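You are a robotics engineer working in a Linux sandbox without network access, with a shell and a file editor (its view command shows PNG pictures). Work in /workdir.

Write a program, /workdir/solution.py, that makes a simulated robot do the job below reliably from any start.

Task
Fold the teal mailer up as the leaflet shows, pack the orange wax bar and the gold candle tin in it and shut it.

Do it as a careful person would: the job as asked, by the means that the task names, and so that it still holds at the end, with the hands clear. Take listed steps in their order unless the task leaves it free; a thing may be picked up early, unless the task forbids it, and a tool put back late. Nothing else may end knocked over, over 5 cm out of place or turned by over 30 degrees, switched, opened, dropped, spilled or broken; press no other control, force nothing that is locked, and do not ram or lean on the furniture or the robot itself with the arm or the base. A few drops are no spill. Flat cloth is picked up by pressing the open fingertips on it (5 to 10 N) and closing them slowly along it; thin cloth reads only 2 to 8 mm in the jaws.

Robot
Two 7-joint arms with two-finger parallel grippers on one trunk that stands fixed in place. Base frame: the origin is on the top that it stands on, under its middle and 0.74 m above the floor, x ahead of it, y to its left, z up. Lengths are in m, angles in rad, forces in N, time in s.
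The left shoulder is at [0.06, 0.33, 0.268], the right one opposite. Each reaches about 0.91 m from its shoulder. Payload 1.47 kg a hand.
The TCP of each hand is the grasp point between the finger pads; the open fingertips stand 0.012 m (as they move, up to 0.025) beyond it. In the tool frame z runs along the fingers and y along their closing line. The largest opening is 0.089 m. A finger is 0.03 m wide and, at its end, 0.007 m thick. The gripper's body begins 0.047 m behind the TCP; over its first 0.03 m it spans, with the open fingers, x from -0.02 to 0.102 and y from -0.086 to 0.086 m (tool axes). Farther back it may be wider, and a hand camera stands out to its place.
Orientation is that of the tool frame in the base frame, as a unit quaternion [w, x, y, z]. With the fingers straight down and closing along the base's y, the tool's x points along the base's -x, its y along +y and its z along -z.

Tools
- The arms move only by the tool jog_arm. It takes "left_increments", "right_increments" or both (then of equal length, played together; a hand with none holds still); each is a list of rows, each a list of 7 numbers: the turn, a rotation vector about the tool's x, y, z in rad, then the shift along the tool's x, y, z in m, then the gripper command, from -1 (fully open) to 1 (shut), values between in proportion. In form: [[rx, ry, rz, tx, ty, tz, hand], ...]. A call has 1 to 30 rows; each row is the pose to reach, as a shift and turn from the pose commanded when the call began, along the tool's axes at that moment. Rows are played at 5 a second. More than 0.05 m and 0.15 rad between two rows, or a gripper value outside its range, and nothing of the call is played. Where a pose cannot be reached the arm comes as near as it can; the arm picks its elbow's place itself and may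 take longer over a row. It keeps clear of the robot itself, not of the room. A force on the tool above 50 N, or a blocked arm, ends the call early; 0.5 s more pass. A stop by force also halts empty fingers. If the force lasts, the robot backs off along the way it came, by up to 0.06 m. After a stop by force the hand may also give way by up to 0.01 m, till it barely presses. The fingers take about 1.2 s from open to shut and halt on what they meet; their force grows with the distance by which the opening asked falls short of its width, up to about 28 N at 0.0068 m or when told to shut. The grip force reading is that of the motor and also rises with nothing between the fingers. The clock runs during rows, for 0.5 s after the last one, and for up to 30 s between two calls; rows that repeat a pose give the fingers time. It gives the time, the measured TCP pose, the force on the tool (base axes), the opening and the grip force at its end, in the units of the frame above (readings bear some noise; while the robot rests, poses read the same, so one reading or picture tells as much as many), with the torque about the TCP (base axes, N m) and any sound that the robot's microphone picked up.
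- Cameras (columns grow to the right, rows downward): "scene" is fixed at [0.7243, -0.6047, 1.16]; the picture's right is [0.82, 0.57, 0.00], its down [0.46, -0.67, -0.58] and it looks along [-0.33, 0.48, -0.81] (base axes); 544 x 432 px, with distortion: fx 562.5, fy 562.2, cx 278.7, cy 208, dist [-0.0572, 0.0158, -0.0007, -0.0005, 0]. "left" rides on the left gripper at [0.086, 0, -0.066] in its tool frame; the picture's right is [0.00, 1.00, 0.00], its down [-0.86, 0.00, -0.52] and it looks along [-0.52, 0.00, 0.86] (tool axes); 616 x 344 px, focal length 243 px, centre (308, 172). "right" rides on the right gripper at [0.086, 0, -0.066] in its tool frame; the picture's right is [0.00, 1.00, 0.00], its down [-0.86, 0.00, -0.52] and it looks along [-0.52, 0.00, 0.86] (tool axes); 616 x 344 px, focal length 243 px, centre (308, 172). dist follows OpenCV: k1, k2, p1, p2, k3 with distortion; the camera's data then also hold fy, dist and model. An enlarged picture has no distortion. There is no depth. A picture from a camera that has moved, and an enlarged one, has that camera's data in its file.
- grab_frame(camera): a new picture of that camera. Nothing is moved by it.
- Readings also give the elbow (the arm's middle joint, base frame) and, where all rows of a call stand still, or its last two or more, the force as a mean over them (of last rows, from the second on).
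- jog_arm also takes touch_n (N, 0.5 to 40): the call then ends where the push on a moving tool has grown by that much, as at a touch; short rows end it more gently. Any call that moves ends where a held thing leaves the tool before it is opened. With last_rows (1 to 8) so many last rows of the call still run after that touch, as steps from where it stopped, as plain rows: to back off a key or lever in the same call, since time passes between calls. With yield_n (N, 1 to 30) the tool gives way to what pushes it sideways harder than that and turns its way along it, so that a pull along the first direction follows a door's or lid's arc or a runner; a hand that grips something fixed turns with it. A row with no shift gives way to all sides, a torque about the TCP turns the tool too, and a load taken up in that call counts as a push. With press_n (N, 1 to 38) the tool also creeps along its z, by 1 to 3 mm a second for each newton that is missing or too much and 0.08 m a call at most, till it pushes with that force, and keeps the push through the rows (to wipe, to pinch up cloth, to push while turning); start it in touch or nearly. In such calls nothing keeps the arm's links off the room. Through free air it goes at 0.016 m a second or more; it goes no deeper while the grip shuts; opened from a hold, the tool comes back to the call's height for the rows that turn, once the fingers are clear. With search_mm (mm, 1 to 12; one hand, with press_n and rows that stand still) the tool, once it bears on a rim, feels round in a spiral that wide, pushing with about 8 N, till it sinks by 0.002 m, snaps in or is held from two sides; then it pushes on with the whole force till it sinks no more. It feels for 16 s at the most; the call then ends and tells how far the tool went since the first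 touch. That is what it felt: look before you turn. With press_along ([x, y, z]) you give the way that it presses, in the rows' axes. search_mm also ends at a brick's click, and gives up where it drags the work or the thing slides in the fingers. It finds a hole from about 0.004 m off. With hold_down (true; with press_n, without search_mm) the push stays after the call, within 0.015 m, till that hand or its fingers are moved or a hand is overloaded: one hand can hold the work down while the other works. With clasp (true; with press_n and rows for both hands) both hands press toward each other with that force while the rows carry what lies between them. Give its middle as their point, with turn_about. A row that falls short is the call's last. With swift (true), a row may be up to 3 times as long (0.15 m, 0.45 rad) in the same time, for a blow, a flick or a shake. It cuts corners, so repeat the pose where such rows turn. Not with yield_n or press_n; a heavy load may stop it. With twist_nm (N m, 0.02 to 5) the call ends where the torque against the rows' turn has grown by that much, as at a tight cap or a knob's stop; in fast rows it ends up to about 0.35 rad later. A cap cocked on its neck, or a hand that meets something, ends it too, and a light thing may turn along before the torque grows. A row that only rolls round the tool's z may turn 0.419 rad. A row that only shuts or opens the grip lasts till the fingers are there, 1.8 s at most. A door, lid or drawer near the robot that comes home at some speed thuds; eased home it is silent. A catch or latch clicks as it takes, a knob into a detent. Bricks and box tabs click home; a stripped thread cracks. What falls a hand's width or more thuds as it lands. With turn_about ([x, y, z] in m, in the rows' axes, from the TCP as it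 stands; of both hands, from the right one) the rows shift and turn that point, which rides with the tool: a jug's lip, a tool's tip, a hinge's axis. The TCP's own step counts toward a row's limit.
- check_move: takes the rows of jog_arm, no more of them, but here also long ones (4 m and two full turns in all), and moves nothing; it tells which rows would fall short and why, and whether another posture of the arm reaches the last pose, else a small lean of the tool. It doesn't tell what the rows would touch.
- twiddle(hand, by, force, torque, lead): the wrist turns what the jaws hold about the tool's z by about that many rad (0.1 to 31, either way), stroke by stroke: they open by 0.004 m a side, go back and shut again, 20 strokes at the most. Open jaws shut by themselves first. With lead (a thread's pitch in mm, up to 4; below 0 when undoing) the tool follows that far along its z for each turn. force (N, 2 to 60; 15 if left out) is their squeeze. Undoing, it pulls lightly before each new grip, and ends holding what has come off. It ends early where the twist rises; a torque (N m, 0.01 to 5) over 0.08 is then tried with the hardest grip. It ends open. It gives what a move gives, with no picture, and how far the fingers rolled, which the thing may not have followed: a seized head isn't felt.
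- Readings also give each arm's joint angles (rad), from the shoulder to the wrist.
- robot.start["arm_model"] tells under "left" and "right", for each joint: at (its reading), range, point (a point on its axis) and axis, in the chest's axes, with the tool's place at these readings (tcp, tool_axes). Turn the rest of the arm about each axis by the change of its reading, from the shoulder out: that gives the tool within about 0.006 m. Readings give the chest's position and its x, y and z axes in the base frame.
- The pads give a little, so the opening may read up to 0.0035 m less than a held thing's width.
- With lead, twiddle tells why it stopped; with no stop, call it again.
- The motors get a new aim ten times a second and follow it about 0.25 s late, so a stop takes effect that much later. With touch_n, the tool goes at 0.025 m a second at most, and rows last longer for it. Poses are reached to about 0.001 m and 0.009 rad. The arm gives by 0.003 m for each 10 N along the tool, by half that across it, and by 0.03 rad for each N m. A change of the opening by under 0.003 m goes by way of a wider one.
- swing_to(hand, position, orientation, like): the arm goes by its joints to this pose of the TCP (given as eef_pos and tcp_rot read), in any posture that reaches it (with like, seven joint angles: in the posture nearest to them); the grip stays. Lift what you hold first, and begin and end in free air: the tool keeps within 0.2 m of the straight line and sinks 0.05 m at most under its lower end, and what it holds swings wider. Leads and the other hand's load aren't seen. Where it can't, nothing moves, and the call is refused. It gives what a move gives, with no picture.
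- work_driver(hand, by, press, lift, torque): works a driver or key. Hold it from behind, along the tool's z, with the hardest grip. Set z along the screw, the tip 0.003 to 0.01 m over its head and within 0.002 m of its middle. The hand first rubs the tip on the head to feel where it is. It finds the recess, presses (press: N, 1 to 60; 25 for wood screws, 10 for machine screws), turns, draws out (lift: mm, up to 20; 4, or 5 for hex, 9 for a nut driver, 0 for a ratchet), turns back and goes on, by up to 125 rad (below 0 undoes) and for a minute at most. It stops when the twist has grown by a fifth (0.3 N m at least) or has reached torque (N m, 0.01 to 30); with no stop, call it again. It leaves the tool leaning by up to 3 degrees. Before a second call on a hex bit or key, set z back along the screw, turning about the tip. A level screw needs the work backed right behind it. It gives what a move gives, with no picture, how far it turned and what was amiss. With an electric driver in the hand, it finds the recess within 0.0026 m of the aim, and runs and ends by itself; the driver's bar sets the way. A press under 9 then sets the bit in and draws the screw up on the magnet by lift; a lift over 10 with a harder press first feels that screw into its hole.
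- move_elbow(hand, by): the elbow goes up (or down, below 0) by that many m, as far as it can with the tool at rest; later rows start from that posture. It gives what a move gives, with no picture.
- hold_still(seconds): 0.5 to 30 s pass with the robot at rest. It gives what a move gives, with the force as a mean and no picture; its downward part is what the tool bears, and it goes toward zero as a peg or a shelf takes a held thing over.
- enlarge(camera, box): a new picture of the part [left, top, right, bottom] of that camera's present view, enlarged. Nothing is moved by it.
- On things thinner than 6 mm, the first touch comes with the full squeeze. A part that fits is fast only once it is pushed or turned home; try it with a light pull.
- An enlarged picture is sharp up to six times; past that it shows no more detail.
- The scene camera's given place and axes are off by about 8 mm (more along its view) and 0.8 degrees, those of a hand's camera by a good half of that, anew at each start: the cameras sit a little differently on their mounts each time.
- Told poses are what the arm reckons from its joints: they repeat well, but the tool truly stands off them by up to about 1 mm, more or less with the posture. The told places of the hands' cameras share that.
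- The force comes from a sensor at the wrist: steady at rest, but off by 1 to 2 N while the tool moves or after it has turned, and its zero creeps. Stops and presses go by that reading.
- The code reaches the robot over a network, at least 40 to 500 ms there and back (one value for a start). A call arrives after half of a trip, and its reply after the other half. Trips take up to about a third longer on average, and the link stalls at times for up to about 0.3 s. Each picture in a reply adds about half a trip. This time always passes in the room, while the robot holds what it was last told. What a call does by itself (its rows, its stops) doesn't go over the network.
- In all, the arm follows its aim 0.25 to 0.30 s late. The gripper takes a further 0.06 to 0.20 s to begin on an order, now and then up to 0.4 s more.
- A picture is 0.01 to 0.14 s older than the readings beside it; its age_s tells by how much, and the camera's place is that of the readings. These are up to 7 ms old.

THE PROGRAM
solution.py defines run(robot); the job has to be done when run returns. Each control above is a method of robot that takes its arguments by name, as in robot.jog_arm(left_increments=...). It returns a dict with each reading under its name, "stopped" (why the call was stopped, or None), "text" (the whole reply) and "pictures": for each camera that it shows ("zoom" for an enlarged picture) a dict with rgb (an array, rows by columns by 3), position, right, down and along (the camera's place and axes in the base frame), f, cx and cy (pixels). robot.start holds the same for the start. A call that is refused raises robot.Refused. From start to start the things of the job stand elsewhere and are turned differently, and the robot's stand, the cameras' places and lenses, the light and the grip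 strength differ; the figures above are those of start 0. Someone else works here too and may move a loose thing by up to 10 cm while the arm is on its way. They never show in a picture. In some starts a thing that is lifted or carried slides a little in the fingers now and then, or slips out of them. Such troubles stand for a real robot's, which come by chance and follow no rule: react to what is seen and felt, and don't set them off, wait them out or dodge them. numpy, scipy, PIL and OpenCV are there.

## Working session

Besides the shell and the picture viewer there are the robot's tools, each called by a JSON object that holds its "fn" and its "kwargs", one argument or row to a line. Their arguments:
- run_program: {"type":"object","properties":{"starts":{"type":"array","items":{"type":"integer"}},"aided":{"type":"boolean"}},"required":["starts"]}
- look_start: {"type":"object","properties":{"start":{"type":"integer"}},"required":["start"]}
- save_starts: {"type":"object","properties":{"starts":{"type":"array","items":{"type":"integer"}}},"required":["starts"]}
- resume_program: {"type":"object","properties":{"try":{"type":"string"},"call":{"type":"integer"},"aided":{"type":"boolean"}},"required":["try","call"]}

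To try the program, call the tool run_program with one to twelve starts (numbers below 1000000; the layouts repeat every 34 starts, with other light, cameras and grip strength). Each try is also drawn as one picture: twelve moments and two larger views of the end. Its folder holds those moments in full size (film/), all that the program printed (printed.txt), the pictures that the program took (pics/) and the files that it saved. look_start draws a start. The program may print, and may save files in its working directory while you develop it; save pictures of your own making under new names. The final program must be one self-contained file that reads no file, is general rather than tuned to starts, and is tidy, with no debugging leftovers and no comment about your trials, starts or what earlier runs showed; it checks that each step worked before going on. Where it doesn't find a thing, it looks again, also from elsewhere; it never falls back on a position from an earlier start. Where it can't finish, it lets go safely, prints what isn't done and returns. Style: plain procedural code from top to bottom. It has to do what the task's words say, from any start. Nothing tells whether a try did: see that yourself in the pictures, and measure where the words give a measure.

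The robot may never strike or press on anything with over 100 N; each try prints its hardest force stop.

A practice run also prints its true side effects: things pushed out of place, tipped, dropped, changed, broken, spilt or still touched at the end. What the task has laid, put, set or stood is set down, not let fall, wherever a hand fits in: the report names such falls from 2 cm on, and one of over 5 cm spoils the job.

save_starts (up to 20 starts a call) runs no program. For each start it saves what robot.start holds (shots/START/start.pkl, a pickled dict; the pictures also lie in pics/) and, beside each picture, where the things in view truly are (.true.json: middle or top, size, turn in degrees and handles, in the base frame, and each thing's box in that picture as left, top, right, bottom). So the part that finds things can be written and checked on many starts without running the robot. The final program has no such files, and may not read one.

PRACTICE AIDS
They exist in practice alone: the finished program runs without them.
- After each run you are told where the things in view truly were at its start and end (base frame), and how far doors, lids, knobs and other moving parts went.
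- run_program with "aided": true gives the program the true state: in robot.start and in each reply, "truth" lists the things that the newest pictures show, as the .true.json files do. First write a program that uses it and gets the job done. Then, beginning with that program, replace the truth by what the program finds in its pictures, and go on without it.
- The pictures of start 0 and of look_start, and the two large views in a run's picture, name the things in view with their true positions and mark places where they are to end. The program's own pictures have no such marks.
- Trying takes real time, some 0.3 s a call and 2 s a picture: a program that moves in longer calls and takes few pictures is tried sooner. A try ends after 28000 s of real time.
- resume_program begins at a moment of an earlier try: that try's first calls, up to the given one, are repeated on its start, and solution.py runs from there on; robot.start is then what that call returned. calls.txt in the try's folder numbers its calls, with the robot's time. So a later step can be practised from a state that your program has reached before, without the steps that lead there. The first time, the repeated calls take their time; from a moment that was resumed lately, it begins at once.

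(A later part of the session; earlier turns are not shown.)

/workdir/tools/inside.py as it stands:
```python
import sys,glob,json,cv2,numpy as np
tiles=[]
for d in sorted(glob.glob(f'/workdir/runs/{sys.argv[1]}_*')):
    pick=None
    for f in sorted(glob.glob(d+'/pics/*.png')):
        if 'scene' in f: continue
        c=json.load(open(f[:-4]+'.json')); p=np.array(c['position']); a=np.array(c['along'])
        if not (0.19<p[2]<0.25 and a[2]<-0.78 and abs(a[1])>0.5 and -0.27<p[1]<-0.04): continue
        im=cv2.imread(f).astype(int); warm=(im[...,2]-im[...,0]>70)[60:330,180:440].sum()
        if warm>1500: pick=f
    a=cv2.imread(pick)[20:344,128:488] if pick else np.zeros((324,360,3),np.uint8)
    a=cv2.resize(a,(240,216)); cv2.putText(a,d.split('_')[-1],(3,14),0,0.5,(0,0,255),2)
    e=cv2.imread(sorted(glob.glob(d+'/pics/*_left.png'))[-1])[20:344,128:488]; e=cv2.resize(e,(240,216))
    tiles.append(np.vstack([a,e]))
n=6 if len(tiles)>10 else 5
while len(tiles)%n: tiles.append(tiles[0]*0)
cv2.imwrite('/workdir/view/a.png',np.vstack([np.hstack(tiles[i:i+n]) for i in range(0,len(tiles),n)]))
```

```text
The mailer is folded, packed and shut.

start 264: the program ran to its end; ended at 649 s after 325 calls; force stops 0; side effects: none; picture: runs/081_start264/film.png
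truly, at the start (base frame, m): teal mailer middle [0.24, -0.143, 0.002], turned 61.0 degrees; orange wax bar middle [0.299, 0.142, 0.009], turned -161.0 degrees; teal mailer inside top [0.237, -0.141, 0.003], turned 61.0 degrees; gold candle tin middle [0.085, 0.177, 0.01], turned -107.0 degrees; teal mailer front wall middle [0.317, -0.185, 0.002], turned to 0.0 degrees (shut 90.0, open 0.0); teal mailer right inner wall middle [0.337, 0.031, 0.002], turned to 0.0 degrees (shut 90.0, open 0.0); teal mailer left front ear middle [0.258, -0.29, 0.002], turned to -0.0 degrees (shut 90.0, open 0.0); teal mailer right wall top middle [0.32, 0.001, 0.002], turned to 0.0 degrees (shut 90.0, open 0.0); teal mailer right front ear middle [0.374, -0.08, 0.002], turned to -0.0 degrees (shut 90.0, open 0.0); teal mailer right outer wall middle [0.303, -0.029, 0.002], turned to -0.0 degrees (shut 90.0, open 0.0); teal mailer left outer wall middle [0.177, -0.257, 0.002], turned to 0.0 degrees (shut 90.0, open 0.0); teal mailer left wall top middle [0.16, -0.287, 0.002], turned to 0.0 degrees (shut 90.0, open 0.0); thumb nut middle [0.293, -0.515, 0.008], turned -90.0 degrees; teal mailer left inner wall middle [0.144, -0.317, 0.002], turned to 0.0 degrees (shut 90.0, open 0.0); teal mailer right back ear middle [0.223, 0.004, 0.002], turned to 0.0 degrees (shut 90.0, open 0.0); vent pipe middle [0.208, -0.522, 0.039], turned -90.0 degrees
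truly, at the end (base frame, m): teal mailer right wall top middle [0.353, 0.057, 0.064], turned to 92.4 degrees (shut 90.0, open 0.0); teal mailer left wall top middle [0.35, -0.134, 0.064], turned to 92.8 degrees (shut 90.0, open 0.0); teal mailer right outer wall middle [0.354, 0.06, 0.033], turned to 89.6 degrees (shut 90.0, open 0.0); teal mailer right lid wing middle [0.352, 0.049, 0.039], turned to 89.7 degrees (shut 90.0, open 0.0); teal mailer right inner wall middle [0.353, 0.053, 0.033], turned to 86.9 degrees (shut 90.0, open 0.0); teal mailer left outer wall middle [0.35, -0.137, 0.033], turned to 89.6 degrees (shut 90.0, open 0.0); teal mailer left lid wing middle [0.349, -0.125, 0.039], turned to 90.6 degrees (shut 90.0, open 0.0); teal mailer left inner wall middle [0.35, -0.13, 0.033], turned to 86.6 degrees (shut 90.0, open 0.0); teal mailer lid middle [0.351, -0.039, 0.062], turned to 91.2 degrees (shut 90.0, open 0.0); teal mailer front wall middle [0.409, -0.04, 0.033], turned to 89.1 degrees (shut 90.0, open 0.0); teal mailer back wall middle [0.296, -0.038, 0.033], turned to 91.2 degrees (shut 90.0, open 0.0); thumb nut middle [0.293, -0.515, 0.008], turned -90.0 degrees; vent pipe middle [0.208, -0.522, 0.039], turned -90.0 degrees; pipe rack middle [0.208, -0.55, 0.01], turned 90.0 degrees
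truly, parts that move: teal mailer front wall turns from 90 (shut) to 0 (open) degrees: 0 at the start, 0 to 142.3 on the way, 89.1 at the end; teal mailer right inner wall turns from 90 (shut) to 0 (open) degrees: 0 at the start, 0 to 108.6 on the way, 86.9 at the end; teal mailer left front ear turns from 90 (shut) to 0 (open) degrees: -0 at the start, -16.2 to 150 on the way, 89.5 at the end; teal mailer right wall top turns from 90 (shut) to 0 (open) degrees: 0 at the start, 0 to 97.3 on the way, 92.4 at the end; teal mailer right front ear turns from 90 (shut) to 0 (open) degrees: -0 at the start, -16.2 to 151.1 on the way, 89.5 at the end; teal mailer right outer wall turns from 90 (shut) to 0 (open) degrees: -0 at the start, -0.1 to 90.4 on the way, 89.6 at the end; teal mailer left outer wall turns from 90 (shut) to 0 (open) degrees: 0 at the start, 0 to 90.4 on the way, 89.6 at the end; teal mailer left wall top turns from 90 (shut) to 0 (open) degrees: 0 at the start, 0 to 98 on the way, 92.8 at the end
The mailer is folded, packed and shut.

start 265: the program ran to its end; ended at 730 s after 337 calls; force stops 0; side effects: none; picture: runs/081_start265/film.png
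truly, at the start (base frame, m): teal mailer middle [0.219, -0.096, 0.002], turned 100.0 degrees; orange wax bar middle [0.063, 0.193, 0.009], turned 125.0 degrees; gold candle tin middle [0.238, 0.314, 0.01], turned 44.0 degrees; teal mailer front wall middle [0.306, -0.081, 0.002], turned to 0.0 degrees (shut 90.0, open 0.0); teal mailer left front ear middle [0.326, -0.2, 0.002], turned to -0.0 degrees (shut 90.0, open 0.0); teal mailer right front ear middle [0.284, 0.037, 0.002], turned to -0.0 degrees (shut 90.0, open 0.0); teal mailer left outer wall middle [0.242, -0.225, 0.002], turned to 0.0 degrees (shut 90.0, open 0.0); teal mailer right inner wall middle [0.185, 0.1, 0.002], turned to 0.0 degrees (shut 90.0, open 0.0); teal mailer right outer wall middle [0.197, 0.032, 0.002], turned to -0.0 degrees (shut 90.0, open 0.0); teal mailer left wall top middle [0.248, -0.259, 0.002], turned to 0.0 degrees (shut 90.0, open 0.0); teal mailer right wall top middle [0.191, 0.066, 0.002], turned to 0.0 degrees (shut 90.0, open 0.0); teal mailer left inner wall middle [0.254, -0.293, 0.002], turned to 0.0 degrees (shut 90.0, open 0.0); teal mailer back wall middle [0.133, -0.112, 0.002], turned to -0.0 degrees (shut 90.0, open 0.0); teal mailer left back ear middle [0.155, -0.23, 0.002], turned to 0.0 degrees (shut 90.0, open 0.0); teal mailer right back ear middle [0.113, 0.007, 0.002], turned to 0.0 degrees (shut 90.0, open 0.0)
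truly, at the end (base frame, m): teal mailer middle [0.343, -0.04, 0.002], turned 89.0 degrees; teal mailer right wall top middle [0.345, 0.056, 0.065], turned to 89.6 degrees (shut 90.0, open 0.0); teal mailer left wall top middle [0.341, -0.135, 0.065], turned to 90.5 degrees (shut 90.0, open 0.0); teal mailer right outer wall middle [0.345, 0.059, 0.033], turned to 89.6 degrees (shut 90.0, open 0.0); teal mailer right lid wing middle [0.344, 0.047, 0.039], turned to 90.1 degrees (shut 90.0, open 0.0); teal mailer left outer wall middle [0.341, -0.138, 0.033], turned to 89.6 degrees (shut 90.0, open 0.0); teal mailer right inner wall middle [0.345, 0.052, 0.034], turned to 89.8 degrees (shut 90.0, open 0.0); teal mailer left lid wing middle [0.34, -0.126, 0.039], turned to 90.7 degrees (shut 90.0, open 0.0); teal mailer left inner wall middle [0.341, -0.131, 0.034], turned to 88.9 degrees (shut 90.0, open 0.0); teal mailer lid middle [0.343, -0.04, 0.062], turned to 91.2 degrees (shut 90.0, open 0.0); teal mailer front wall middle [0.4, -0.041, 0.033], turned to 89.1 degrees (shut 90.0, open 0.0); teal mailer tuck flap middle [0.397, -0.041, 0.032], turned to 88.4 degrees (shut 90.0, open 0.0); teal mailer back wall middle [0.287, -0.038, 0.033], turned to 91.2 degrees (shut 90.0, open 0.0); thumb nut middle [0.293, -0.515, 0.008], turned -90.0 degrees; vent pipe middle [0.208, -0.522, 0.039], turned -90.0 degrees; pipe rack middle [0.208, -0.55, 0.01], turned 90.0 degrees
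truly, parts that move: teal mailer front wall turns from 90 (shut) to 0 (open) degrees: 0 at the start, 0 to 143.4 on the way, 89.1 at the end; teal mailer left front ear turns from 90 (shut) to 0 (open) degrees: -0 at the start, -19 to 151.2 on the way, 89.5 at the end; teal mailer right front ear turns from 90 (shut) to 0 (open) degrees: -0 at the start, -19 to 148.6 on the way, 89.5 at the end; teal mailer left outer wall turns from 90 (shut) to 0 (open) degrees: 0 at the start, 0 to 90.4 on the way, 89.6 at the end; teal mailer right inner wall turns from 90 (shut) to 0 (open) degrees: 0 at the start, 0 to 109.7 on the way, 89.8 at the end; teal mailer right outer wall turns from 90 (shut) to 0 (open) degrees: -0 at the start, -0.1 to 90.5 on the way, 89.6 at the end; teal mailer left wall top turns from 90 (shut) to 0 (open) degrees: 0 at the start, 0 to 92.9 on the way, 90.5 at the end; teal mailer right wall top turns from 90 (shut) to 0 (open) degrees: 0 at the start, 0 to 91.8 on the way, 89.6 at the end
The mailer is folded, packed and shut.

start 266: the program ran to its end; ended at 570 s after 332 calls; force stops 0; side effects: none; picture: runs/081_start266/film.png
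truly, at the start (base frame, m): teal mailer middle [0.162, 0.003, 0.002], turned 55.0 degrees; orange wax bar middle [0.171, 0.291, 0.009], turned -64.0 degrees; teal mailer inside top [0.159, 0.006, 0.003], turned 55.0 degrees; gold candle tin middle [0.312, 0.304, 0.01], turned 88.0 degrees; teal mailer right front ear middle [0.301, 0.053, 0.002], turned to -0.0 degrees (shut 90.0, open 0.0); teal mailer right wall top middle [0.256, 0.139, 0.002], turned to 0.0 degrees (shut 90.0, open 0.0); teal mailer right inner wall middle [0.275, 0.167, 0.002], turned to 0.0 degrees (shut 90.0, open 0.0); teal mailer right outer wall middle [0.236, 0.11, 0.002], turned to -0.0 degrees (shut 90.0, open 0.0); teal mailer front wall middle [0.234, -0.046, 0.002], turned to 0.0 degrees (shut 90.0, open 0.0); teal mailer right back ear middle [0.159, 0.151, 0.002], turned to 0.0 degrees (shut 90.0, open 0.0); teal mailer right lid wing middle [0.081, 0.194, 0.002], turned to 0.0 degrees (shut 90.0, open 0.0); teal mailer back wall middle [0.089, 0.054, 0.002], turned to -0.0 degrees (shut 90.0, open 0.0); teal mailer left front ear middle [0.165, -0.144, 0.002], turned to -0.0 degrees (shut 90.0, open 0.0)
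truly, at the end (base frame, m): teal mailer right wall top middle [0.295, 0.057, 0.065], turned to 87.2 degrees (shut 90.0, open 0.0); teal mailer left wall top middle [0.291, -0.133, 0.065], turned to 89.9 degrees (shut 90.0, open 0.0); teal mailer right outer wall middle [0.295, 0.06, 0.033], turned to 89.6 degrees (shut 90.0, open 0.0); teal mailer left outer wall middle [0.291, -0.137, 0.033], turned to 89.6 degrees (shut 90.0, open 0.0); teal mailer right lid wing middle [0.294, 0.049, 0.039], turned to 89.1 degrees (shut 90.0, open 0.0); teal mailer left lid wing middle [0.29, -0.125, 0.039], turned to 90.8 degrees (shut 90.0, open 0.0); teal mailer right inner wall middle [0.295, 0.053, 0.034], turned to 92.1 degrees (shut 90.0, open 0.0); teal mailer left inner wall middle [0.291, -0.129, 0.034], turned to 89.5 degrees (shut 90.0, open 0.0); teal mailer lid middle [0.293, -0.038, 0.062], turned to 91.2 degrees (shut 90.0, open 0.0); teal mailer front wall middle [0.35, -0.039, 0.033], turned to 89.1 degrees (shut 90.0, open 0.0); teal mailer tuck flap middle [0.347, -0.039, 0.032], turned to 88.4 degrees (shut 90.0, open 0.0); teal mailer back wall middle [0.237, -0.037, 0.033], turned to 91.2 degrees (shut 90.0, open 0.0); thumb nut middle [0.243, -0.515, 0.008], turned -90.0 degrees; vent pipe middle [0.158, -0.522, 0.039], turned -90.0 degrees; pipe rack middle [0.158, -0.55, 0.01], turned 90.0 degrees
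truly, parts that move: teal mailer right front ear turns from 90 (shut) to 0 (open) degrees: -0 at the start, -22.3 to 148.9 on the way, 89.5 at the end; teal mailer right wall top turns from 90 (shut) to 0 (open) degrees: 0 at the start, 0 to 90.6 on the way, 87.2 at the end; teal mailer right inner wall turns from 90 (shut) to 0 (open) degrees: 0 at the start, 0 to 109.7 on the way, 92.1 at the end; teal mailer right outer wall turns from 90 (shut) to 0 (open) degrees: -0 at the start, -0.1 to 90.4 on the way, 89.6 at the end; teal mailer front wall turns from 90 (shut) to 0 (open) degrees: 0 at the start, 0 to 144.6 on the way, 89.1 at the end; teal mailer right back ear turns from 90 (shut) to 0 (open) degrees: 0 at the start, -27.5 to 152.7 on the way, 89.5 at the end; teal mailer right lid wing turns from 90 (shut) to 0 (open) degrees: 0 at the start, -2.7 to 151.5 on the way, 89.1 at the end; teal mailer back wall turns from 90 (shut) to 0 (open) degrees: -0 at the start, -1.4 to 147.6 on the way, 91.2 at the end
The mailer is folded, packed and shut.

start 267: the program ran to its end; ended at 615 s after 330 calls; force stops 0; side effects: none; picture: runs/081_start267/film.png
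truly, at the start (base frame, m): teal mailer middle [0.226, -0.002, 0.002], turned 58.0 degrees; orange wax bar middle [0.216, 0.284, 0.009], turned 167.0 degrees; teal mailer inside top [0.222, 0.0, 0.003], turned 58.0 degrees; gold candle tin middle [0.279, 0.361, 0.01], turned -87.0 degrees; teal mailer right front ear middle [0.363, 0.053, 0.002], turned to -0.0 degrees (shut 90.0, open 0.0); teal mailer front wall middle [0.3, -0.049, 0.002], turned to 0.0 degrees (shut 90.0, open 0.0); teal mailer right outer wall middle [0.295, 0.107, 0.002], turned to -0.0 degrees (shut 90.0, open 0.0); teal mailer right wall top middle [0.314, 0.137, 0.002], turned to 0.0 degrees (shut 90.0, open 0.0); teal mailer right inner wall middle [0.332, 0.166, 0.002], turned to 0.0 degrees (shut 90.0, open 0.0); teal mailer left front ear middle [0.235, -0.15, 0.002], turned to -0.0 degrees (shut 90.0, open 0.0); teal mailer right back ear middle [0.217, 0.145, 0.002], turned to 0.0 degrees (shut 90.0, open 0.0); teal mailer back wall middle [0.151, 0.045, 0.002], turned to -0.0 degrees (shut 90.0, open 0.0); teal mailer left outer wall middle [0.156, -0.112, 0.002], turned to 0.0 degrees (shut 90.0, open 0.0); teal mailer left wall top middle [0.138, -0.142, 0.002], turned to 0.0 degrees (shut 90.0, open 0.0)
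truly, at the end (base frame, m): teal mailer right wall top middle [0.296, 0.058, 0.064], turned to 92.6 degrees (shut 90.0, open 0.0); teal mailer left wall top middle [0.293, -0.132, 0.064], turned to 92.6 degrees (shut 90.0, open 0.0); teal mailer right outer wall middle [0.296, 0.061, 0.033], turned to 89.6 degrees (shut 90.0, open 0.0); teal mailer right lid wing middle [0.295, 0.05, 0.039], turned to 90.0 degrees (shut 90.0, open 0.0); teal mailer left outer wall middle [0.293, -0.136, 0.033], turned to 89.6 degrees (shut 90.0, open 0.0); teal mailer right inner wall middle [0.296, 0.054, 0.033], turned to 86.7 degrees (shut 90.0, open 0.0); teal mailer left lid wing middle [0.292, -0.124, 0.039], turned to 89.1 degrees (shut 90.0, open 0.0); teal mailer left inner wall middle [0.293, -0.128, 0.033], turned to 86.8 degrees (shut 90.0, open 0.0); teal mailer lid middle [0.294, -0.037, 0.062], turned to 91.2 degrees (shut 90.0, open 0.0); teal mailer front wall middle [0.352, -0.038, 0.033], turned to 89.1 degrees (shut 90.0, open 0.0); teal mailer back wall middle [0.239, -0.036, 0.033], turned to 91.2 degrees (shut 90.0, open 0.0); thumb nut middle [0.243, -0.465, 0.008], turned -90.0 degrees; vent pipe middle [0.158, -0.472, 0.039], turned -90.0 degrees; pipe rack middle [0.158, -0.5, 0.01], turned 90.0 degrees; vent pipe middle [0.158, -0.528, 0.039], turned -90.0 degrees
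truly, parts that move: teal mailer right front ear turns from 90 (shut) to 0 (open) degrees: -0 at the start, -13 to 149.2 on the way, 89.5 at the end; teal mailer front wall turns from 90 (shut) to 0 (open) degrees: 0 at the start, 0 to 141.2 on the way, 89.1 at the end; teal mailer right outer wall turns from 90 (shut) to 0 (open) degrees: -0 at the start, -0 to 90.4 on the way, 89.6 at the end; teal mailer right wall top turns from 90 (shut) to 0 (open) degrees: 0 at the start, 0 to 98.4 on the way, 92.6 at the end; teal mailer right inner wall turns from 90 (shut) to 0 (open) degrees: 0 at the start, 0 to 109.1 on the way, 86.7 at the end; teal mailer left front ear turns from 90 (shut) to 0 (open) degrees: -0 at the start, -13 to 148.7 on the way, 89.5 at the end; teal mailer right back ear turns from 90 (shut) to 0 (open) degrees: 0 at the start, -27.8 to 159.2 on the way, 89.5 at the end; teal mailer back wall turns from 90 (shut) to 0 (open) degrees: -0 at the start, -1.4 to 148.2 on the way, 91.2 at the end
The mailer is folded, packed and shut.

start 268: the program ran to its end; ended at 686 s after 365 calls; force stops 0; side effects: none; picture: runs/081_start268/film.png
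truly, at the start (base frame, m): teal mailer middle [0.166, -0.05, 0.002], turned 74.0 degrees; orange wax bar middle [0.007, 0.215, 0.009], turned 141.0 degrees; teal mailer inside top [0.162, -0.048, 0.003], turned 74.0 degrees; gold candle tin middle [0.298, 0.222, 0.01], turned 6.0 degrees; teal mailer right front ear middle [0.282, 0.041, 0.002], turned to -0.0 degrees (shut 90.0, open 0.0); teal mailer front wall middle [0.25, -0.074, 0.002], turned to 0.0 degrees (shut 90.0, open 0.0); teal mailer right inner wall middle [0.221, 0.142, 0.002], turned to 0.0 degrees (shut 90.0, open 0.0); teal mailer right wall top middle [0.212, 0.109, 0.002], turned to 0.0 degrees (shut 90.0, open 0.0); teal mailer right outer wall middle [0.202, 0.075, 0.002], turned to -0.0 degrees (shut 90.0, open 0.0)
truly, at the end (base frame, m): teal mailer right wall top middle [0.298, 0.058, 0.064], turned to 92.6 degrees (shut 90.0, open 0.0); teal mailer left wall top middle [0.293, -0.132, 0.064], turned to 92.7 degrees (shut 90.0, open 0.0); teal mailer right outer wall middle [0.298, 0.062, 0.033], turned to 89.6 degrees (shut 90.0, open 0.0); teal mailer right lid wing middle [0.297, 0.051, 0.039], turned to 89.0 degrees (shut 90.0, open 0.0); teal mailer left outer wall middle [0.293, -0.135, 0.033], turned to 89.6 degrees (shut 90.0, open 0.0); teal mailer left lid wing middle [0.293, -0.124, 0.039], turned to 89.0 degrees (shut 90.0, open 0.0); teal mailer right inner wall middle [0.298, 0.055, 0.033], turned to 86.8 degrees (shut 90.0, open 0.0); teal mailer left inner wall middle [0.294, -0.128, 0.033], turned to 86.6 degrees (shut 90.0, open 0.0); teal mailer lid middle [0.296, -0.037, 0.062], turned to 91.2 degrees (shut 90.0, open 0.0); teal mailer front wall middle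 [0.353, -0.038, 0.033], turned to 89.1 degrees (shut 90.0, open 0.0); teal mailer back wall middle [0.24, -0.035, 0.033], turned to 91.2 degrees (shut 90.0, open 0.0); thumb nut middle [0.243, -0.465, 0.008], turned -90.0 degrees; vent pipe middle [0.158, -0.472, 0.039], turned -90.0 degrees; pipe rack middle [0.158, -0.5, 0.01], turned 90.0 degrees; vent pipe middle [0.158, -0.528, 0.039], turned -90.0 degrees
truly, parts that move: teal mailer right front ear turns from 90 (shut) to 0 (open) degrees: -0 at the start, -13.5 to 151.5 on the way, 89.5 at the end; teal mailer front wall turns from 90 (shut) to 0 (open) degrees: 0 at the start, 0 to 141.4 on the way, 89.1 at the end; teal mailer right inner wall turns from 90 (shut) to 0 (open) degrees: 0 at the start, 0 to 109.3 on the way, 86.8 at the end; teal mailer right wall top turns from 90 (shut) to 0 (open) degrees: 0 at the start, 0 to 99.2 on the way, 92.6 at the end; teal mailer right outer wall turns from 90 (shut) to 0 (open) degrees: -0 at the start, -0.1 to 90.4 on the way, 89.6 at the end; teal mailer left front ear turns from 90 (shut) to 0 (open) degrees: -0 at the start, -13.5 to 149 on the way, 89.5 at the end; teal mailer left outer wall turns from 90 (shut) to 0 (open) degrees: 0 at the start, 0 to 90.4 on the way, 89.6 at the end; teal mailer left wall top turns from 90 (shut) to 0 (open) degrees: 0 at the start, 0 to 99 on the way, 92.7 at the end
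The mailer is folded, packed and shut.

start 269: the program ran to its end; ended at 643 s after 324 calls; force stops 0; side effects: none; picture: runs/081_start269/film.png
truly, at the start (base frame, m): teal mailer middle [0.233, -0.036, 0.002], turned 73.0 degrees; orange wax bar middle [0.159, 0.237, 0.009], turned 5.0 degrees; teal mailer inside top [0.229, -0.035, 0.003], turned 73.0 degrees; gold candle tin middle [0.295, 0.328, 0.01], turned -140.0 degrees; teal mailer right front ear middle [0.351, 0.053, 0.002], turned to -0.0 degrees (shut 90.0, open 0.0); teal mailer front wall middle [0.317, -0.062, 0.002], turned to 0.0 degrees (shut 90.0, open 0.0); teal mailer right outer wall middle [0.271, 0.088, 0.002], turned to -0.0 degrees (shut 90.0, open 0.0); teal mailer right wall top middle [0.281, 0.121, 0.002], turned to 0.0 degrees (shut 90.0, open 0.0); teal mailer left front ear middle [0.28, -0.177, 0.002], turned to -0.0 degrees (shut 90.0, open 0.0); teal mailer right inner wall middle [0.291, 0.154, 0.002], turned to 0.0 degrees (shut 90.0, open 0.0); teal mailer right back ear middle [0.185, 0.104, 0.002], turned to 0.0 degrees (shut 90.0, open 0.0); teal mailer left outer wall middle [0.194, -0.161, 0.002], turned to 0.0 degrees (shut 90.0, open 0.0); teal mailer back wall middle [0.149, -0.01, 0.002], turned to -0.0 degrees (shut 90.0, open 0.0); teal mailer left wall top middle [0.184, -0.194, 0.002], turned to 0.0 degrees (shut 90.0, open 0.0); teal mailer left inner wall middle [0.174, -0.227, 0.002], turned to 0.0 degrees (shut 90.0, open 0.0); teal mailer left back ear middle [0.115, -0.125, 0.002], turned to 0.0 degrees (shut 90.0, open 0.0)
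truly, at the end (base frame, m): teal mailer right wall top middle [0.352, 0.057, 0.065], turned to 88.2 degrees (shut 90.0, open 0.0); teal mailer left wall top middle [0.34, -0.133, 0.065], turned to 89.9 degrees (shut 90.0, open 0.0); teal mailer right outer wall middle [0.352, 0.06, 0.033], turned to 89.6 degrees (shut 90.0, open 0.0); teal mailer right lid wing middle [0.351, 0.049, 0.039], turned to 89.1 degrees (shut 90.0, open 0.0); teal mailer right inner wall middle [0.352, 0.053, 0.034], turned to 91.1 degrees (shut 90.0, open 0.0); teal mailer left outer wall middle [0.34, -0.137, 0.033], turned to 89.6 degrees (shut 90.0, open 0.0); teal mailer left lid wing middle [0.34, -0.125, 0.039], turned to 89.0 degrees (shut 90.0, open 0.0); teal mailer left inner wall middle [0.341, -0.129, 0.034], turned to 89.5 degrees (shut 90.0, open 0.0); teal mailer lid middle [0.346, -0.038, 0.062], turned to 91.2 degrees (shut 90.0, open 0.0); teal mailer front wall middle [0.403, -0.042, 0.033], turned to 89.1 degrees (shut 90.0, open 0.0); teal mailer tuck flap middle [0.4, -0.042, 0.032], turned to 88.4 degrees (shut 90.0, open 0.0); teal mailer back wall middle [0.291, -0.035, 0.033], turned to 91.2 degrees (shut 90.0, open 0.0); thumb nut middle [0.293, -0.515, 0.008], turned -90.0 degrees; vent pipe middle [0.208, -0.522, 0.039], turned -90.0 degrees; pipe rack middle [0.208, -0.55, 0.01], turned 90.0 degrees; vent pipe middle [0.208, -0.578, 0.039], turned -90.0 degrees
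truly, parts that move: teal mailer right front ear turns from 90 (shut) to 0 (open) degrees: -0 at the start, -11 to 148.9 on the way, 89.5 at the end; teal mailer front wall turns from 90 (shut) to 0 (open) degrees: 0 at the start, 0 to 140.2 on the way, 89.1 at the end; teal mailer right outer wall turns from 90 (shut) to 0 (open) degrees: -0 at the start, -0.1 to 90.5 on the way, 89.6 at the end; teal mailer right wall top turns from 90 (shut) to 0 (open) degrees: 0 at the start, 0 to 92.5 on the way, 88.2 at the end; teal mailer left front ear turns from 90 (shut) to 0 (open) degrees: -0 at the start, -11 to 149.4 on the way, 89.5 at the end; teal mailer right inner wall turns from 90 (shut) to 0 (open) degrees: 0 at the start, 0 to 109.7 on the way, 91.1 at the end; teal mailer right back ear turns from 90 (shut) to 0 (open) degrees: 0 at the start, -22.9 to 156.9 on the way, 89.5 at the end; teal mailer left outer wall turns from 90 (shut) to 0 (open) degrees: 0 at the start, 0 to 90.4 on the way, 89.6 at the end
The mailer is folded, packed and shut.

start 270: the program ran to its end; ended at 595 s after 298 calls; force stops 0; side effects: none; picture: runs/081_start270/film.png
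truly, at the start (base frame, m): teal mailer middle [0.269, -0.121, 0.002], turned 91.0 degrees; orange wax bar middle [0.12, 0.139, 0.009], turned 64.0 degrees; teal mailer inside top [0.265, -0.121, 0.003], turned 91.0 degrees; gold candle tin middle [0.326, 0.192, 0.01], turned -53.0 degrees; teal mailer left front ear middle [0.358, -0.239, 0.002], turned to -0.0 degrees (shut 90.0, open 0.0); teal mailer front wall middle [0.357, -0.119, 0.002], turned to 0.0 degrees (shut 90.0, open 0.0); teal mailer left outer wall middle [0.271, -0.251, 0.002], turned to 0.0 degrees (shut 90.0, open 0.0); teal mailer left wall top middle [0.272, -0.285, 0.002], turned to 0.0 degrees (shut 90.0, open 0.0); teal mailer right front ear middle [0.354, 0.001, 0.002], turned to -0.0 degrees (shut 90.0, open 0.0); teal mailer left inner wall middle [0.272, -0.32, 0.002], turned to 0.0 degrees (shut 90.0, open 0.0); teal mailer right inner wall middle [0.267, 0.079, 0.002], turned to 0.0 degrees (shut 90.0, open 0.0); teal mailer right wall top middle [0.267, 0.044, 0.002], turned to 0.0 degrees (shut 90.0, open 0.0); teal mailer right outer wall middle [0.268, 0.009, 0.002], turned to -0.0 degrees (shut 90.0, open 0.0); teal mailer left back ear middle [0.184, -0.242, 0.002], turned to 0.0 degrees (shut 90.0, open 0.0); teal mailer back wall middle [0.181, -0.122, 0.002], turned to -0.0 degrees (shut 90.0, open 0.0); teal mailer right back ear middle [0.181, -0.002, 0.002], turned to 0.0 degrees (shut 90.0, open 0.0)
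truly, at the end (base frame, m): teal mailer right wall top middle [0.347, 0.058, 0.065], turned to 89.6 degrees (shut 90.0, open 0.0); teal mailer left wall top middle [0.34, -0.132, 0.065], turned to 90.6 degrees (shut 90.0, open 0.0); teal mailer right outer wall middle [0.348, 0.061, 0.033], turned to 89.6 degrees (shut 90.0, open 0.0); teal mailer right lid wing middle [0.346, 0.049, 0.039], turned to 90.8 degrees (shut 90.0, open 0.0); teal mailer right inner wall middle [0.347, 0.054, 0.034], turned to 89.8 degrees (shut 90.0, open 0.0); teal mailer left outer wall middle [0.34, -0.136, 0.033], turned to 89.6 degrees (shut 90.0, open 0.0); teal mailer left lid wing middle [0.34, -0.124, 0.039], turned to 89.6 degrees (shut 90.0, open 0.0); teal mailer left inner wall middle [0.341, -0.129, 0.033], turned to 88.7 degrees (shut 90.0, open 0.0); teal mailer lid middle [0.344, -0.037, 0.062], turned to 91.2 degrees (shut 90.0, open 0.0); teal mailer front wall middle [0.401, -0.039, 0.033], turned to 89.1 degrees (shut 90.0, open 0.0); teal mailer back wall middle [0.288, -0.035, 0.033], turned to 91.2 degrees (shut 90.0, open 0.0); thumb nut middle [0.293, -0.515, 0.008], turned -90.0 degrees; vent pipe middle [0.208, -0.522, 0.039], turned -90.0 degrees; pipe rack middle [0.208, -0.55, 0.01], turned 90.0 degrees
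truly, parts that move: teal mailer left front ear turns from 90 (shut) to 0 (open) degrees: -0 at the start, -8.5 to 147 on the way, 89.5 at the end; teal mailer front wall turns from 90 (shut) to 0 (open) degrees: 0 at the start, 0 to 139 on the way, 89.1 at the end; teal mailer left outer wall turns from 90 (shut) to 0 (open) degrees: 0 at the start, 0 to 90.4 on the way, 89.6 at the end; teal mailer left wall top turns from 90 (shut) to 0 (open) degrees: 0 at the start, 0 to 93.1 on the way, 90.6 at the end; teal mailer right front ear turns from 90 (shut) to 0 (open) degrees: -0 at the start, -8.5 to 151 on the way, 89.5 at the end; teal mailer left inner wall turns from 90 (shut) to 0 (open) degrees: 0 at the start, 0 to 109.3 on the way, 88.7 at the end; teal mailer right inner wall turns from 90 (shut) to 0 (open) degrees: 0 at the start, 0 to 109.3 on the way, 89.8 at the end; teal mailer right wall top turns from 90 (shut) to 0 (open) degrees: 0 at the start, 0 to 91.8 on the way, 89.6 at the end
The mailer is folded, packed and shut.

start 271: the program ran to its end; ended at 644 s after 327 calls; force stops 0; side effects: none; picture: runs/081_start271/film.png
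truly, at the start (base frame, m): teal mailer middle [0.192, -0.084, 0.002], turned 90.0 degrees; orange wax bar middle [0.051, 0.125, 0.009], turned 146.0 degrees; teal mailer inside top [0.188, -0.083, 0.003], turned 90.0 degrees; gold candle tin middle [0.226, 0.35, 0.01], turned -33.0 degrees; teal mailer front wall middle [0.28, -0.084, 0.002], turned to 0.0 degrees (shut 90.0, open 0.0); teal mailer right front ear middle [0.28, 0.036, 0.002], turned to -0.0 degrees (shut 90.0, open 0.0); teal mailer left front ear middle [0.278, -0.204, 0.002], turned to -0.0 degrees (shut 90.0, open 0.0); teal mailer right outer wall middle [0.193, 0.046, 0.002], turned to -0.0 degrees (shut 90.0, open 0.0); teal mailer right wall top middle [0.193, 0.081, 0.002], turned to 0.0 degrees (shut 90.0, open 0.0); teal mailer right inner wall middle [0.193, 0.116, 0.002], turned to 0.0 degrees (shut 90.0, open 0.0); teal mailer left outer wall middle [0.191, -0.214, 0.002], turned to 0.0 degrees (shut 90.0, open 0.0); teal mailer left wall top middle [0.191, -0.248, 0.002], turned to 0.0 degrees (shut 90.0, open 0.0); teal mailer back wall middle [0.104, -0.083, 0.002], turned to -0.0 degrees (shut 90.0, open 0.0); teal mailer left inner wall middle [0.191, -0.283, 0.002], turned to 0.0 degrees (shut 90.0, open 0.0); teal mailer right back ear middle [0.106, 0.037, 0.002], turned to 0.0 degrees (shut 90.0, open 0.0)
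truly, at the end (base frame, m): teal mailer right wall top middle [0.304, 0.056, 0.064], turned to 92.6 degrees (shut 90.0, open 0.0); teal mailer left wall top middle [0.298, -0.134, 0.064], turned to 93.0 degrees (shut 90.0, open 0.0); teal mailer right outer wall middle [0.304, 0.06, 0.033], turned to 89.6 degrees (shut 90.0, open 0.0); teal mailer right lid wing middle [0.303, 0.049, 0.039], turned to 89.0 degrees (shut 90.0, open 0.0); teal mailer left outer wall middle [0.298, -0.137, 0.033], turned to 89.6 degrees (shut 90.0, open 0.0); teal mailer right inner wall middle [0.304, 0.053, 0.033], turned to 86.8 degrees (shut 90.0, open 0.0); teal mailer left lid wing middle [0.297, -0.125, 0.039], turned to 90.8 degrees (shut 90.0, open 0.0); teal mailer left inner wall middle [0.298, -0.13, 0.033], turned to 86.4 degrees (shut 90.0, open 0.0); teal mailer lid middle [0.301, -0.039, 0.062], turned to 91.2 degrees (shut 90.0, open 0.0); teal mailer front wall middle [0.358, -0.041, 0.033], turned to 89.1 degrees (shut 90.0, open 0.0); teal mailer tuck flap middle [0.355, -0.041, 0.032], turned to 88.4 degrees (shut 90.0, open 0.0); teal mailer back wall middle [0.245, -0.037, 0.033], turned to 91.2 degrees (shut 90.0, open 0.0); thumb nut middle [0.243, -0.465, 0.008], turned -90.0 degrees; vent pipe middle [0.158, -0.472, 0.039], turned -90.0 degrees; pipe rack middle [0.158, -0.5, 0.01], turned 90.0 degrees; vent pipe middle [0.158, -0.528, 0.039], turned -90.0 degrees
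truly, parts that move: teal mailer front wall turns from 90 (shut) to 0 (open) degrees: 0 at the start, 0 to 140.5 on the way, 89.1 at the end; teal mailer right front ear turns from 90 (shut) to 0 (open) degrees: -0 at the start, -11.5 to 149.5 on the way, 89.5 at the end; teal mailer left front ear turns from 90 (shut) to 0 (open) degrees: -0 at the start, -11.5 to 151.9 on the way, 89.5 at the end; teal mailer right outer wall turns from 90 (shut) to 0 (open) degrees: -0 at the start, -0.1 to 90.4 on the way, 89.6 at the end; teal mailer right wall top turns from 90 (shut) to 0 (open) degrees: 0 at the start, 0 to 98.7 on the way, 92.6 at the end; teal mailer right inner wall turns from 90 (shut) to 0 (open) degrees: 0 at the start, 0 to 109.3 on the way, 86.8 at the end; teal mailer left outer wall turns from 90 (shut) to 0 (open) degrees: 0 at the start, 0 to 90.2 on the way, 89.6 at the end; teal mailer left wall top turns from 90 (shut) to 0 (open) degrees: 0 at the start, 0 to 98.8 on the way, 93 at the end
The mailer is folded, packed and shut.

start 272: the program ran to its end; ended at 503 s after 271 calls; force stops 0; side effects: none; picture: runs/081_start272/film.png
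truly, at the start (base frame, m): teal mailer middle [0.24, -0.115, 0.002], turned 91.0 degrees; orange wax bar middle [0.048, 0.105, 0.009], turned 20.0 degrees; teal mailer inside top [0.236, -0.115, 0.003], turned 91.0 degrees; gold candle tin middle [0.314, 0.165, 0.01], turned 108.0 degrees; teal mailer left front ear middle [0.328, -0.233, 0.002], turned to -0.0 degrees (shut 90.0, open 0.0); teal mailer front wall middle [0.327, -0.113, 0.002], turned to 0.0 degrees (shut 90.0, open 0.0); teal mailer right front ear middle [0.324, 0.007, 0.002], turned to -0.0 degrees (shut 90.0, open 0.0); teal mailer right inner wall middle [0.236, 0.084, 0.002], turned to 0.0 degrees (shut 90.0, open 0.0); teal mailer right wall top middle [0.237, 0.05, 0.002], turned to 0.0 degrees (shut 90.0, open 0.0); teal mailer left outer wall middle [0.242, -0.245, 0.002], turned to 0.0 degrees (shut 90.0, open 0.0); teal mailer left wall top middle [0.242, -0.279, 0.002], turned to 0.0 degrees (shut 90.0, open 0.0); teal mailer right outer wall middle [0.237, 0.015, 0.002], turned to -0.0 degrees (shut 90.0, open 0.0); teal mailer left inner wall middle [0.243, -0.314, 0.002], turned to 0.0 degrees (shut 90.0, open 0.0); teal mailer left back ear middle [0.155, -0.236, 0.002], turned to 0.0 degrees (shut 90.0, open 0.0); teal mailer right back ear middle [0.151, 0.004, 0.002], turned to 0.0 degrees (shut 90.0, open 0.0); teal mailer back wall middle [0.151, -0.116, 0.002], turned to -0.0 degrees (shut 90.0, open 0.0)
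truly, at the end (base frame, m): teal mailer middle [0.369, -0.14, 0.002], turned 89.0 degrees; orange wax bar middle [0.048, 0.105, 0.009], turned 20.0 degrees; teal mailer inside top [0.365, -0.14, 0.003], turned 89.0 degrees; gold candle tin middle [0.314, 0.165, 0.01], turned 108.0 degrees; teal mailer tuck flap middle [0.306, -0.139, 0.202], turned to 1.3 degrees (shut 90.0, open 0.0); teal mailer left lid wing middle [0.303, -0.249, 0.119], turned to 0.1 degrees (shut 90.0, open 0.0); teal mailer lid middle [0.305, -0.139, 0.119], turned to 8.6 degrees (shut 90.0, open 0.0); teal mailer right lid wing middle [0.305, -0.029, 0.119], turned to -1.6 degrees (shut 90.0, open 0.0); teal mailer right inner wall middle [0.371, 0.011, 0.053], turned to 62.8 degrees (shut 90.0, open 0.0); teal mailer left front ear middle [0.403, -0.236, 0.034], turned to 87.3 degrees (shut 90.0, open 0.0); teal mailer front wall middle [0.43, -0.141, 0.033], turned to 83.2 degrees (shut 90.0, open 0.0); teal mailer right front ear middle [0.407, -0.037, 0.034], turned to 69.9 degrees (shut 90.0, open 0.0); teal mailer left back ear middle [0.332, -0.237, 0.035], turned to 82.8 degrees (shut 90.0, open 0.0); teal mailer right wall top middle [0.371, 0.021, 0.022], turned to 34.4 degrees (shut 90.0, open 0.0); teal mailer back wall middle [0.308, -0.139, 0.033], turned to 82.0 degrees (shut 90.0, open 0.0); teal mailer right back ear middle [0.335, -0.044, 0.035], turned to 89.2 degrees (shut 90.0, open 0.0)
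truly, parts that move: teal mailer left front ear turns from 90 (shut) to 0 (open) degrees: -0 at the start, -10.8 to 150.7 on the way, 87.3 at the end; teal mailer front wall turns from 90 (shut) to 0 (open) degrees: 0 at the start, 0 to 140.2 on the way, 83.2 at the end; teal mailer right front ear turns from 90 (shut) to 0 (open) degrees: -0 at the start, -10.8 to 150.1 on the way, 69.9 at the end; teal mailer right inner wall turns from 90 (shut) to 0 (open) degrees: 0 at the start, 0 to 117.5 on the way, 62.8 at the end; teal mailer right wall top turns from 90 (shut) to 0 (open) degrees: 0 at the start, 0 to 70.4 on the way, 34.4 at the end; teal mailer left outer wall turns from 90 (shut) to 0 (open) degrees: 0 at the start, 0 to 3.9 on the way, 0.1 at the end; teal mailer left wall top turns from 90 (shut) to 0 (open) degrees: 0 at the start, 0 to 0.1 on the way, 0 at the end; teal mailer right outer wall turns from 90 (shut) to 0 (open) degrees: -0 at the start, -0.1 to 90.2 on the way, 16 at the end
Trouble in rolling and locking the side wall on the left: the tabs of a side wall did not click home
Trouble in rolling and locking the side wall on the left: the tabs of a side wall did not click home
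Trouble in rolling and locking the side wall on the left: the tabs of a side wall did not click home
Not done: rolling and locking the side wall on the left; rolling and locking the side wall on the right; packing the wax bar and the candle tin; folding the lid's wing on the left; folding the lid's wing on the right; folding the tuck flap; shutting the lid
```

```bash
cd /workdir && python tools/inside.py 081 && cp view/a.png view/in081.png; ls runs/081_start272/pics | grep png | tr '\n' ' '; echo; sed -n 135,215p runs/081_start272/calls.txt | awk '{printf "%s:%s:%s ", $1,$2,substr($4,1,4)}'; ls runs/081_start272/film
```

```text
000_left.png 000_right.png 000_scene.png 007_left.png 008_right.png 011_left.png 012_right.png 023_left.png 024_right.png 036_left.png 037_right.png 045_left.png 046_right.png 053_left.png 054_right.png 057_left.png 058_right.png 074_left.png 075_right.png 077_left.png 078_right.png 083_left.png 084_right.png 090_right.png 102_left.png 119_left.png 120_right.png 121_left.png 122_right.png 125_left.png 126_right.png 130_left.png 131_right.png 143_right.png 145_left.png 146_right.png 152_left.png 153_right.png 157_left.png 158_right.png 169_left.png 172_left.png 173_right.png 177_left.png 178_right.png 183_left.png 184_right.png 200_left.png 201_right.png 218_left.png 219_right.png 222_left.png 223_right.png 227_left.png 228_right.png 233_left.png 235_right.png 254_left.png 255_right.png 272_left.png 273_right.png 275_left.png 276_right.png 281_left.png 282_right.png 301_left.png 302_right.png 
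135:276.7:jog_ 136:281.5:hold 137:285.4:jog_ 138:285.6:grab 139:287.8:jog_ 140:289.1:swin 141:289.4:grab 142:289.9:grab 143:292.5:jog_ 144:293.5:jog_ 145:294.0:grab 146:294.4:grab 147:298.0:jog_ 148:300.2:jog_ 149:303.1:hold 150:306.1:jog_ 151:306.4:grab 152:306.9:grab 153:311.2:jog_ 154:318.0:jog_ 155:320.2:jog_ 156:322.9:jog_ 157:324.1:jog_ 158:325.7:jog_ 159:326.9:jog_ 160:327.9:jog_ 161:329.5:jog_ 162:330.5:jog_ 163:331.5:jog_ 164:333.5:jog_ 165:335.0:swin 166:335.3:grab 167:335.8:grab 168:338.2:jog_ 169:339.4:jog_ 170:341.1:jog_ 171:342.1:jog_ 172:343.1:jog_ 173:345.3:jog_ 174:346.5:jog_ 175:348.7:jog_ 176:349.9:jog_ 177:353.3:jog_ 178:354.9:swin 179:356.9:jog_ 180:357.9:swin 181:359.4:jog_ 182:360.8:jog_ 183:361.1:grab 184:361.6:grab 185:363.9:jog_ 186:364.3:grab 187:365.0:grab 188:367.2:jog_ 189:369.1:jog_ 190:370.1:jog_ 191:370.5:grab 192:370.9:grab 193:374.8:jog_ 194:377.1:jog_ 195:379.9:hold 196:382.9:jog_ 197:383.3:grab 198:383.7:grab 199:388.3:jog_ 200:395.2:jog_ 201:397.4:jog_ 202:399.9:jog_ 203:401.2:jog_ 204:402.2:jog_ 205:403.2:jog_ 206:404.3:jog_ 207:405.3:jog_ 208:407.2:jog_ 209:408.6:jog_ 210:409.6:jog_ 211:411.2:jog_ 212:412.3:jog_ 213:413.3:jog_ 214:415.4:jog_ 215:416.7:swin 00_0s.png
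01_26s.png
02_51s.png
03_75s.png
04_104s.png
05_137s.png
06_164s.png
07_210s.png
08_277s.png
09_345s.png
10_426s.png
11_503s.png
```

View /workdir/runs/081_start272/film.png

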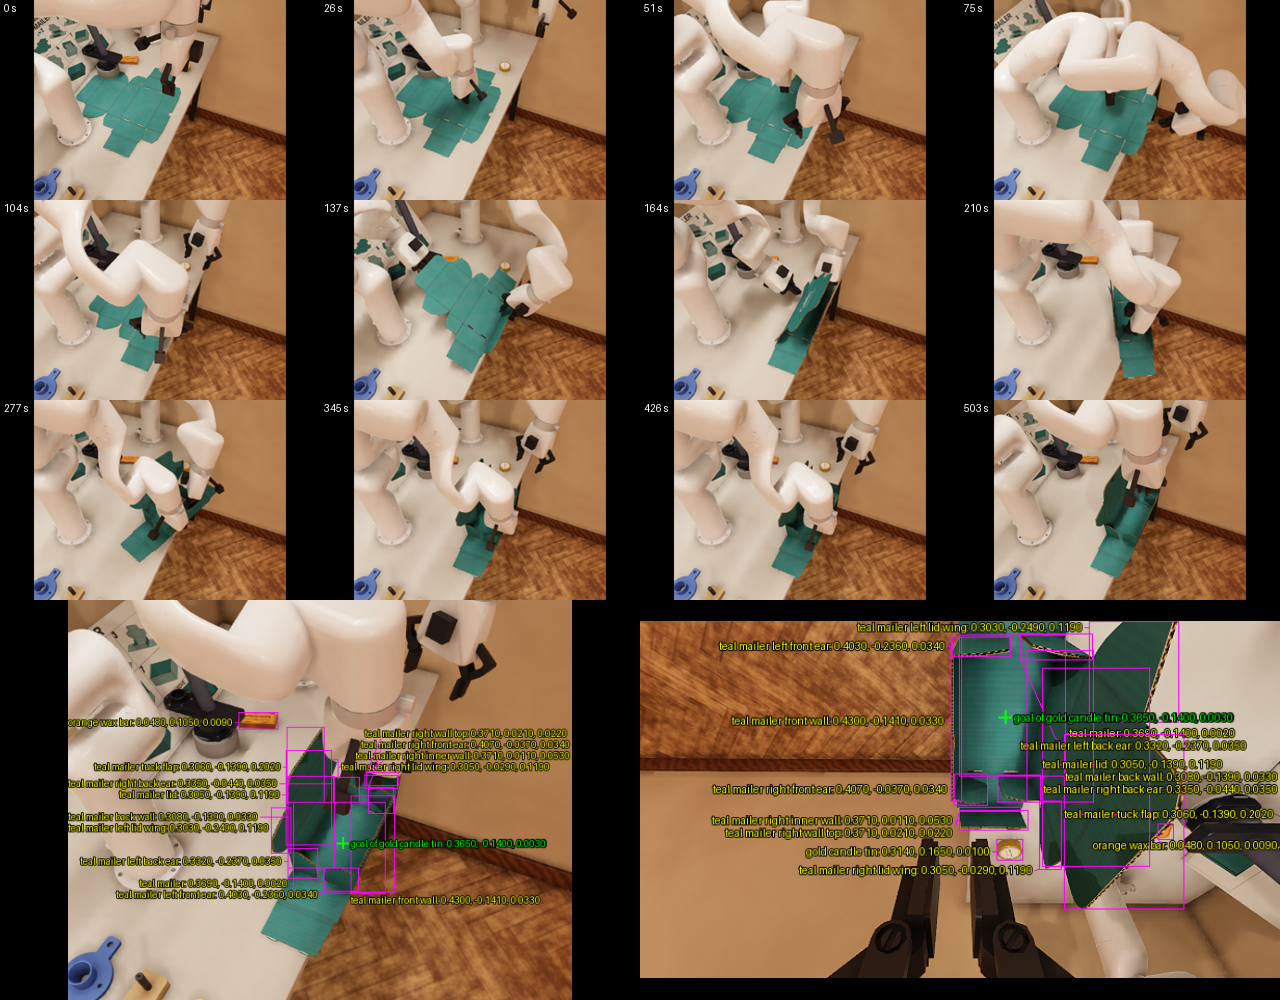

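```bash
cd /workdir && cat tools/probe.py; python - <<'P'
import cv2,numpy as np
d='runs/081_start272/pics/'
I=[cv2.imread(d+n+'.png') for n in ('183_left','200_left','201_right','218_left')]
cv2.imwrite('view/b.png',np.vstack([np.hstack(I[i:i+2]) for i in (0,2)]))
P
cp tools/probe.py solution.py; for d in runs/076* runs/069*; do grep -h '^== 5' $d/say.txt | grep -o 'F=.*M(' ; done
```

```text
def run(robot):
    s=robot.start
    print({k:s[k] for k in ('left_eef_pos','left_finger_gap','left_force','left_torque','right_eef_pos','right_force','stopped') if k in s})
    print([l for l in s['text'].split('\n') if not l.startswith(('left','right','chest','truth'))][:6])
    T={}
    for c in ('scene','left','right'):
        r=robot.grab_frame(camera=c)
        for t in r.get('truth') or []: T[t['name']]=t
    for k,t in T.items():
        if k=='teal mailer': print(t['centre'],t['yaw'],t['tilt'])
        elif 'now' in t and abs(t['now'])>2: print(k,t['now'])
F=89 B=73 fe-=83 fe+=85 be-=78 be+=89 w+=-6 M(
F=90 B=75 fe-=86 fe+=87 be-=83 be+=90 M(
F=90 B=75 fe-=87 fe+=86 be-=83 be+=88 lid=2 M(
F=90 B=76 fe-=88 fe+=88 be-=83 be+=89 lid=5 M(
F=90 B=74 fe-=85 fe+=86 be-=84 be+=89 lid=2 M(
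F=90 B=74 fe-=85 fe+=87 be-=84 be+=88 lid=4 M(
F=89 B=74 fe-=86 fe+=86 be-=83 be+=88 lid=2 M(
F=90 B=75 fe-=86 fe+=87 be-=82 be+=90 w+=-2 M(
F=90 B=75 fe-=87 fe+=88 be-=81 be+=88 w+=-3 M(
F=90 B=76 fe-=86 fe+=88 be-=83 be+=89 lid=2 M(
F=90 B=75 fe-=85 fe+=86 be-=84 be+=91 lid=3 M(
F=90 B=75 fe-=86 fe+=86 be-=83 be+=89 M(
F=90 B=76 fe-=88 fe+=88 be-=82 be+=89 M(
F=90 B=76 fe-=86 fe+=88 be-=84 be+=88 lid=2 M(
F=90 B=74 fe-=87 fe+=87 be-=83 be+=89 w+=-2 M(
F=89 B=77 fe-=85 fe+=87 be-=83 be+=90 w+=-2 M(
F=90 B=76 fe-=86 fe+=87 be-=80 be+=90 w+=-3 M(
F=90 B=77 fe-=87 fe+=87 be-=82 be+=89 lid=3 M(
F=90 B=73 fe-=87 fe+=86 be-=82 be+=89 M(
F=90 B=75 fe-=87 fe+=87 be-=82 be+=87 M(
F=90 B=76 fe-=86 fe+=87 be-=82 be+=90 M(
F=90 B=78 fe-=87 fe+=87 be-=81 be+=90 M(
F=89 B=73 fe-=88 fe+=85 be-=82 be+=87 w+=-3 M(
```

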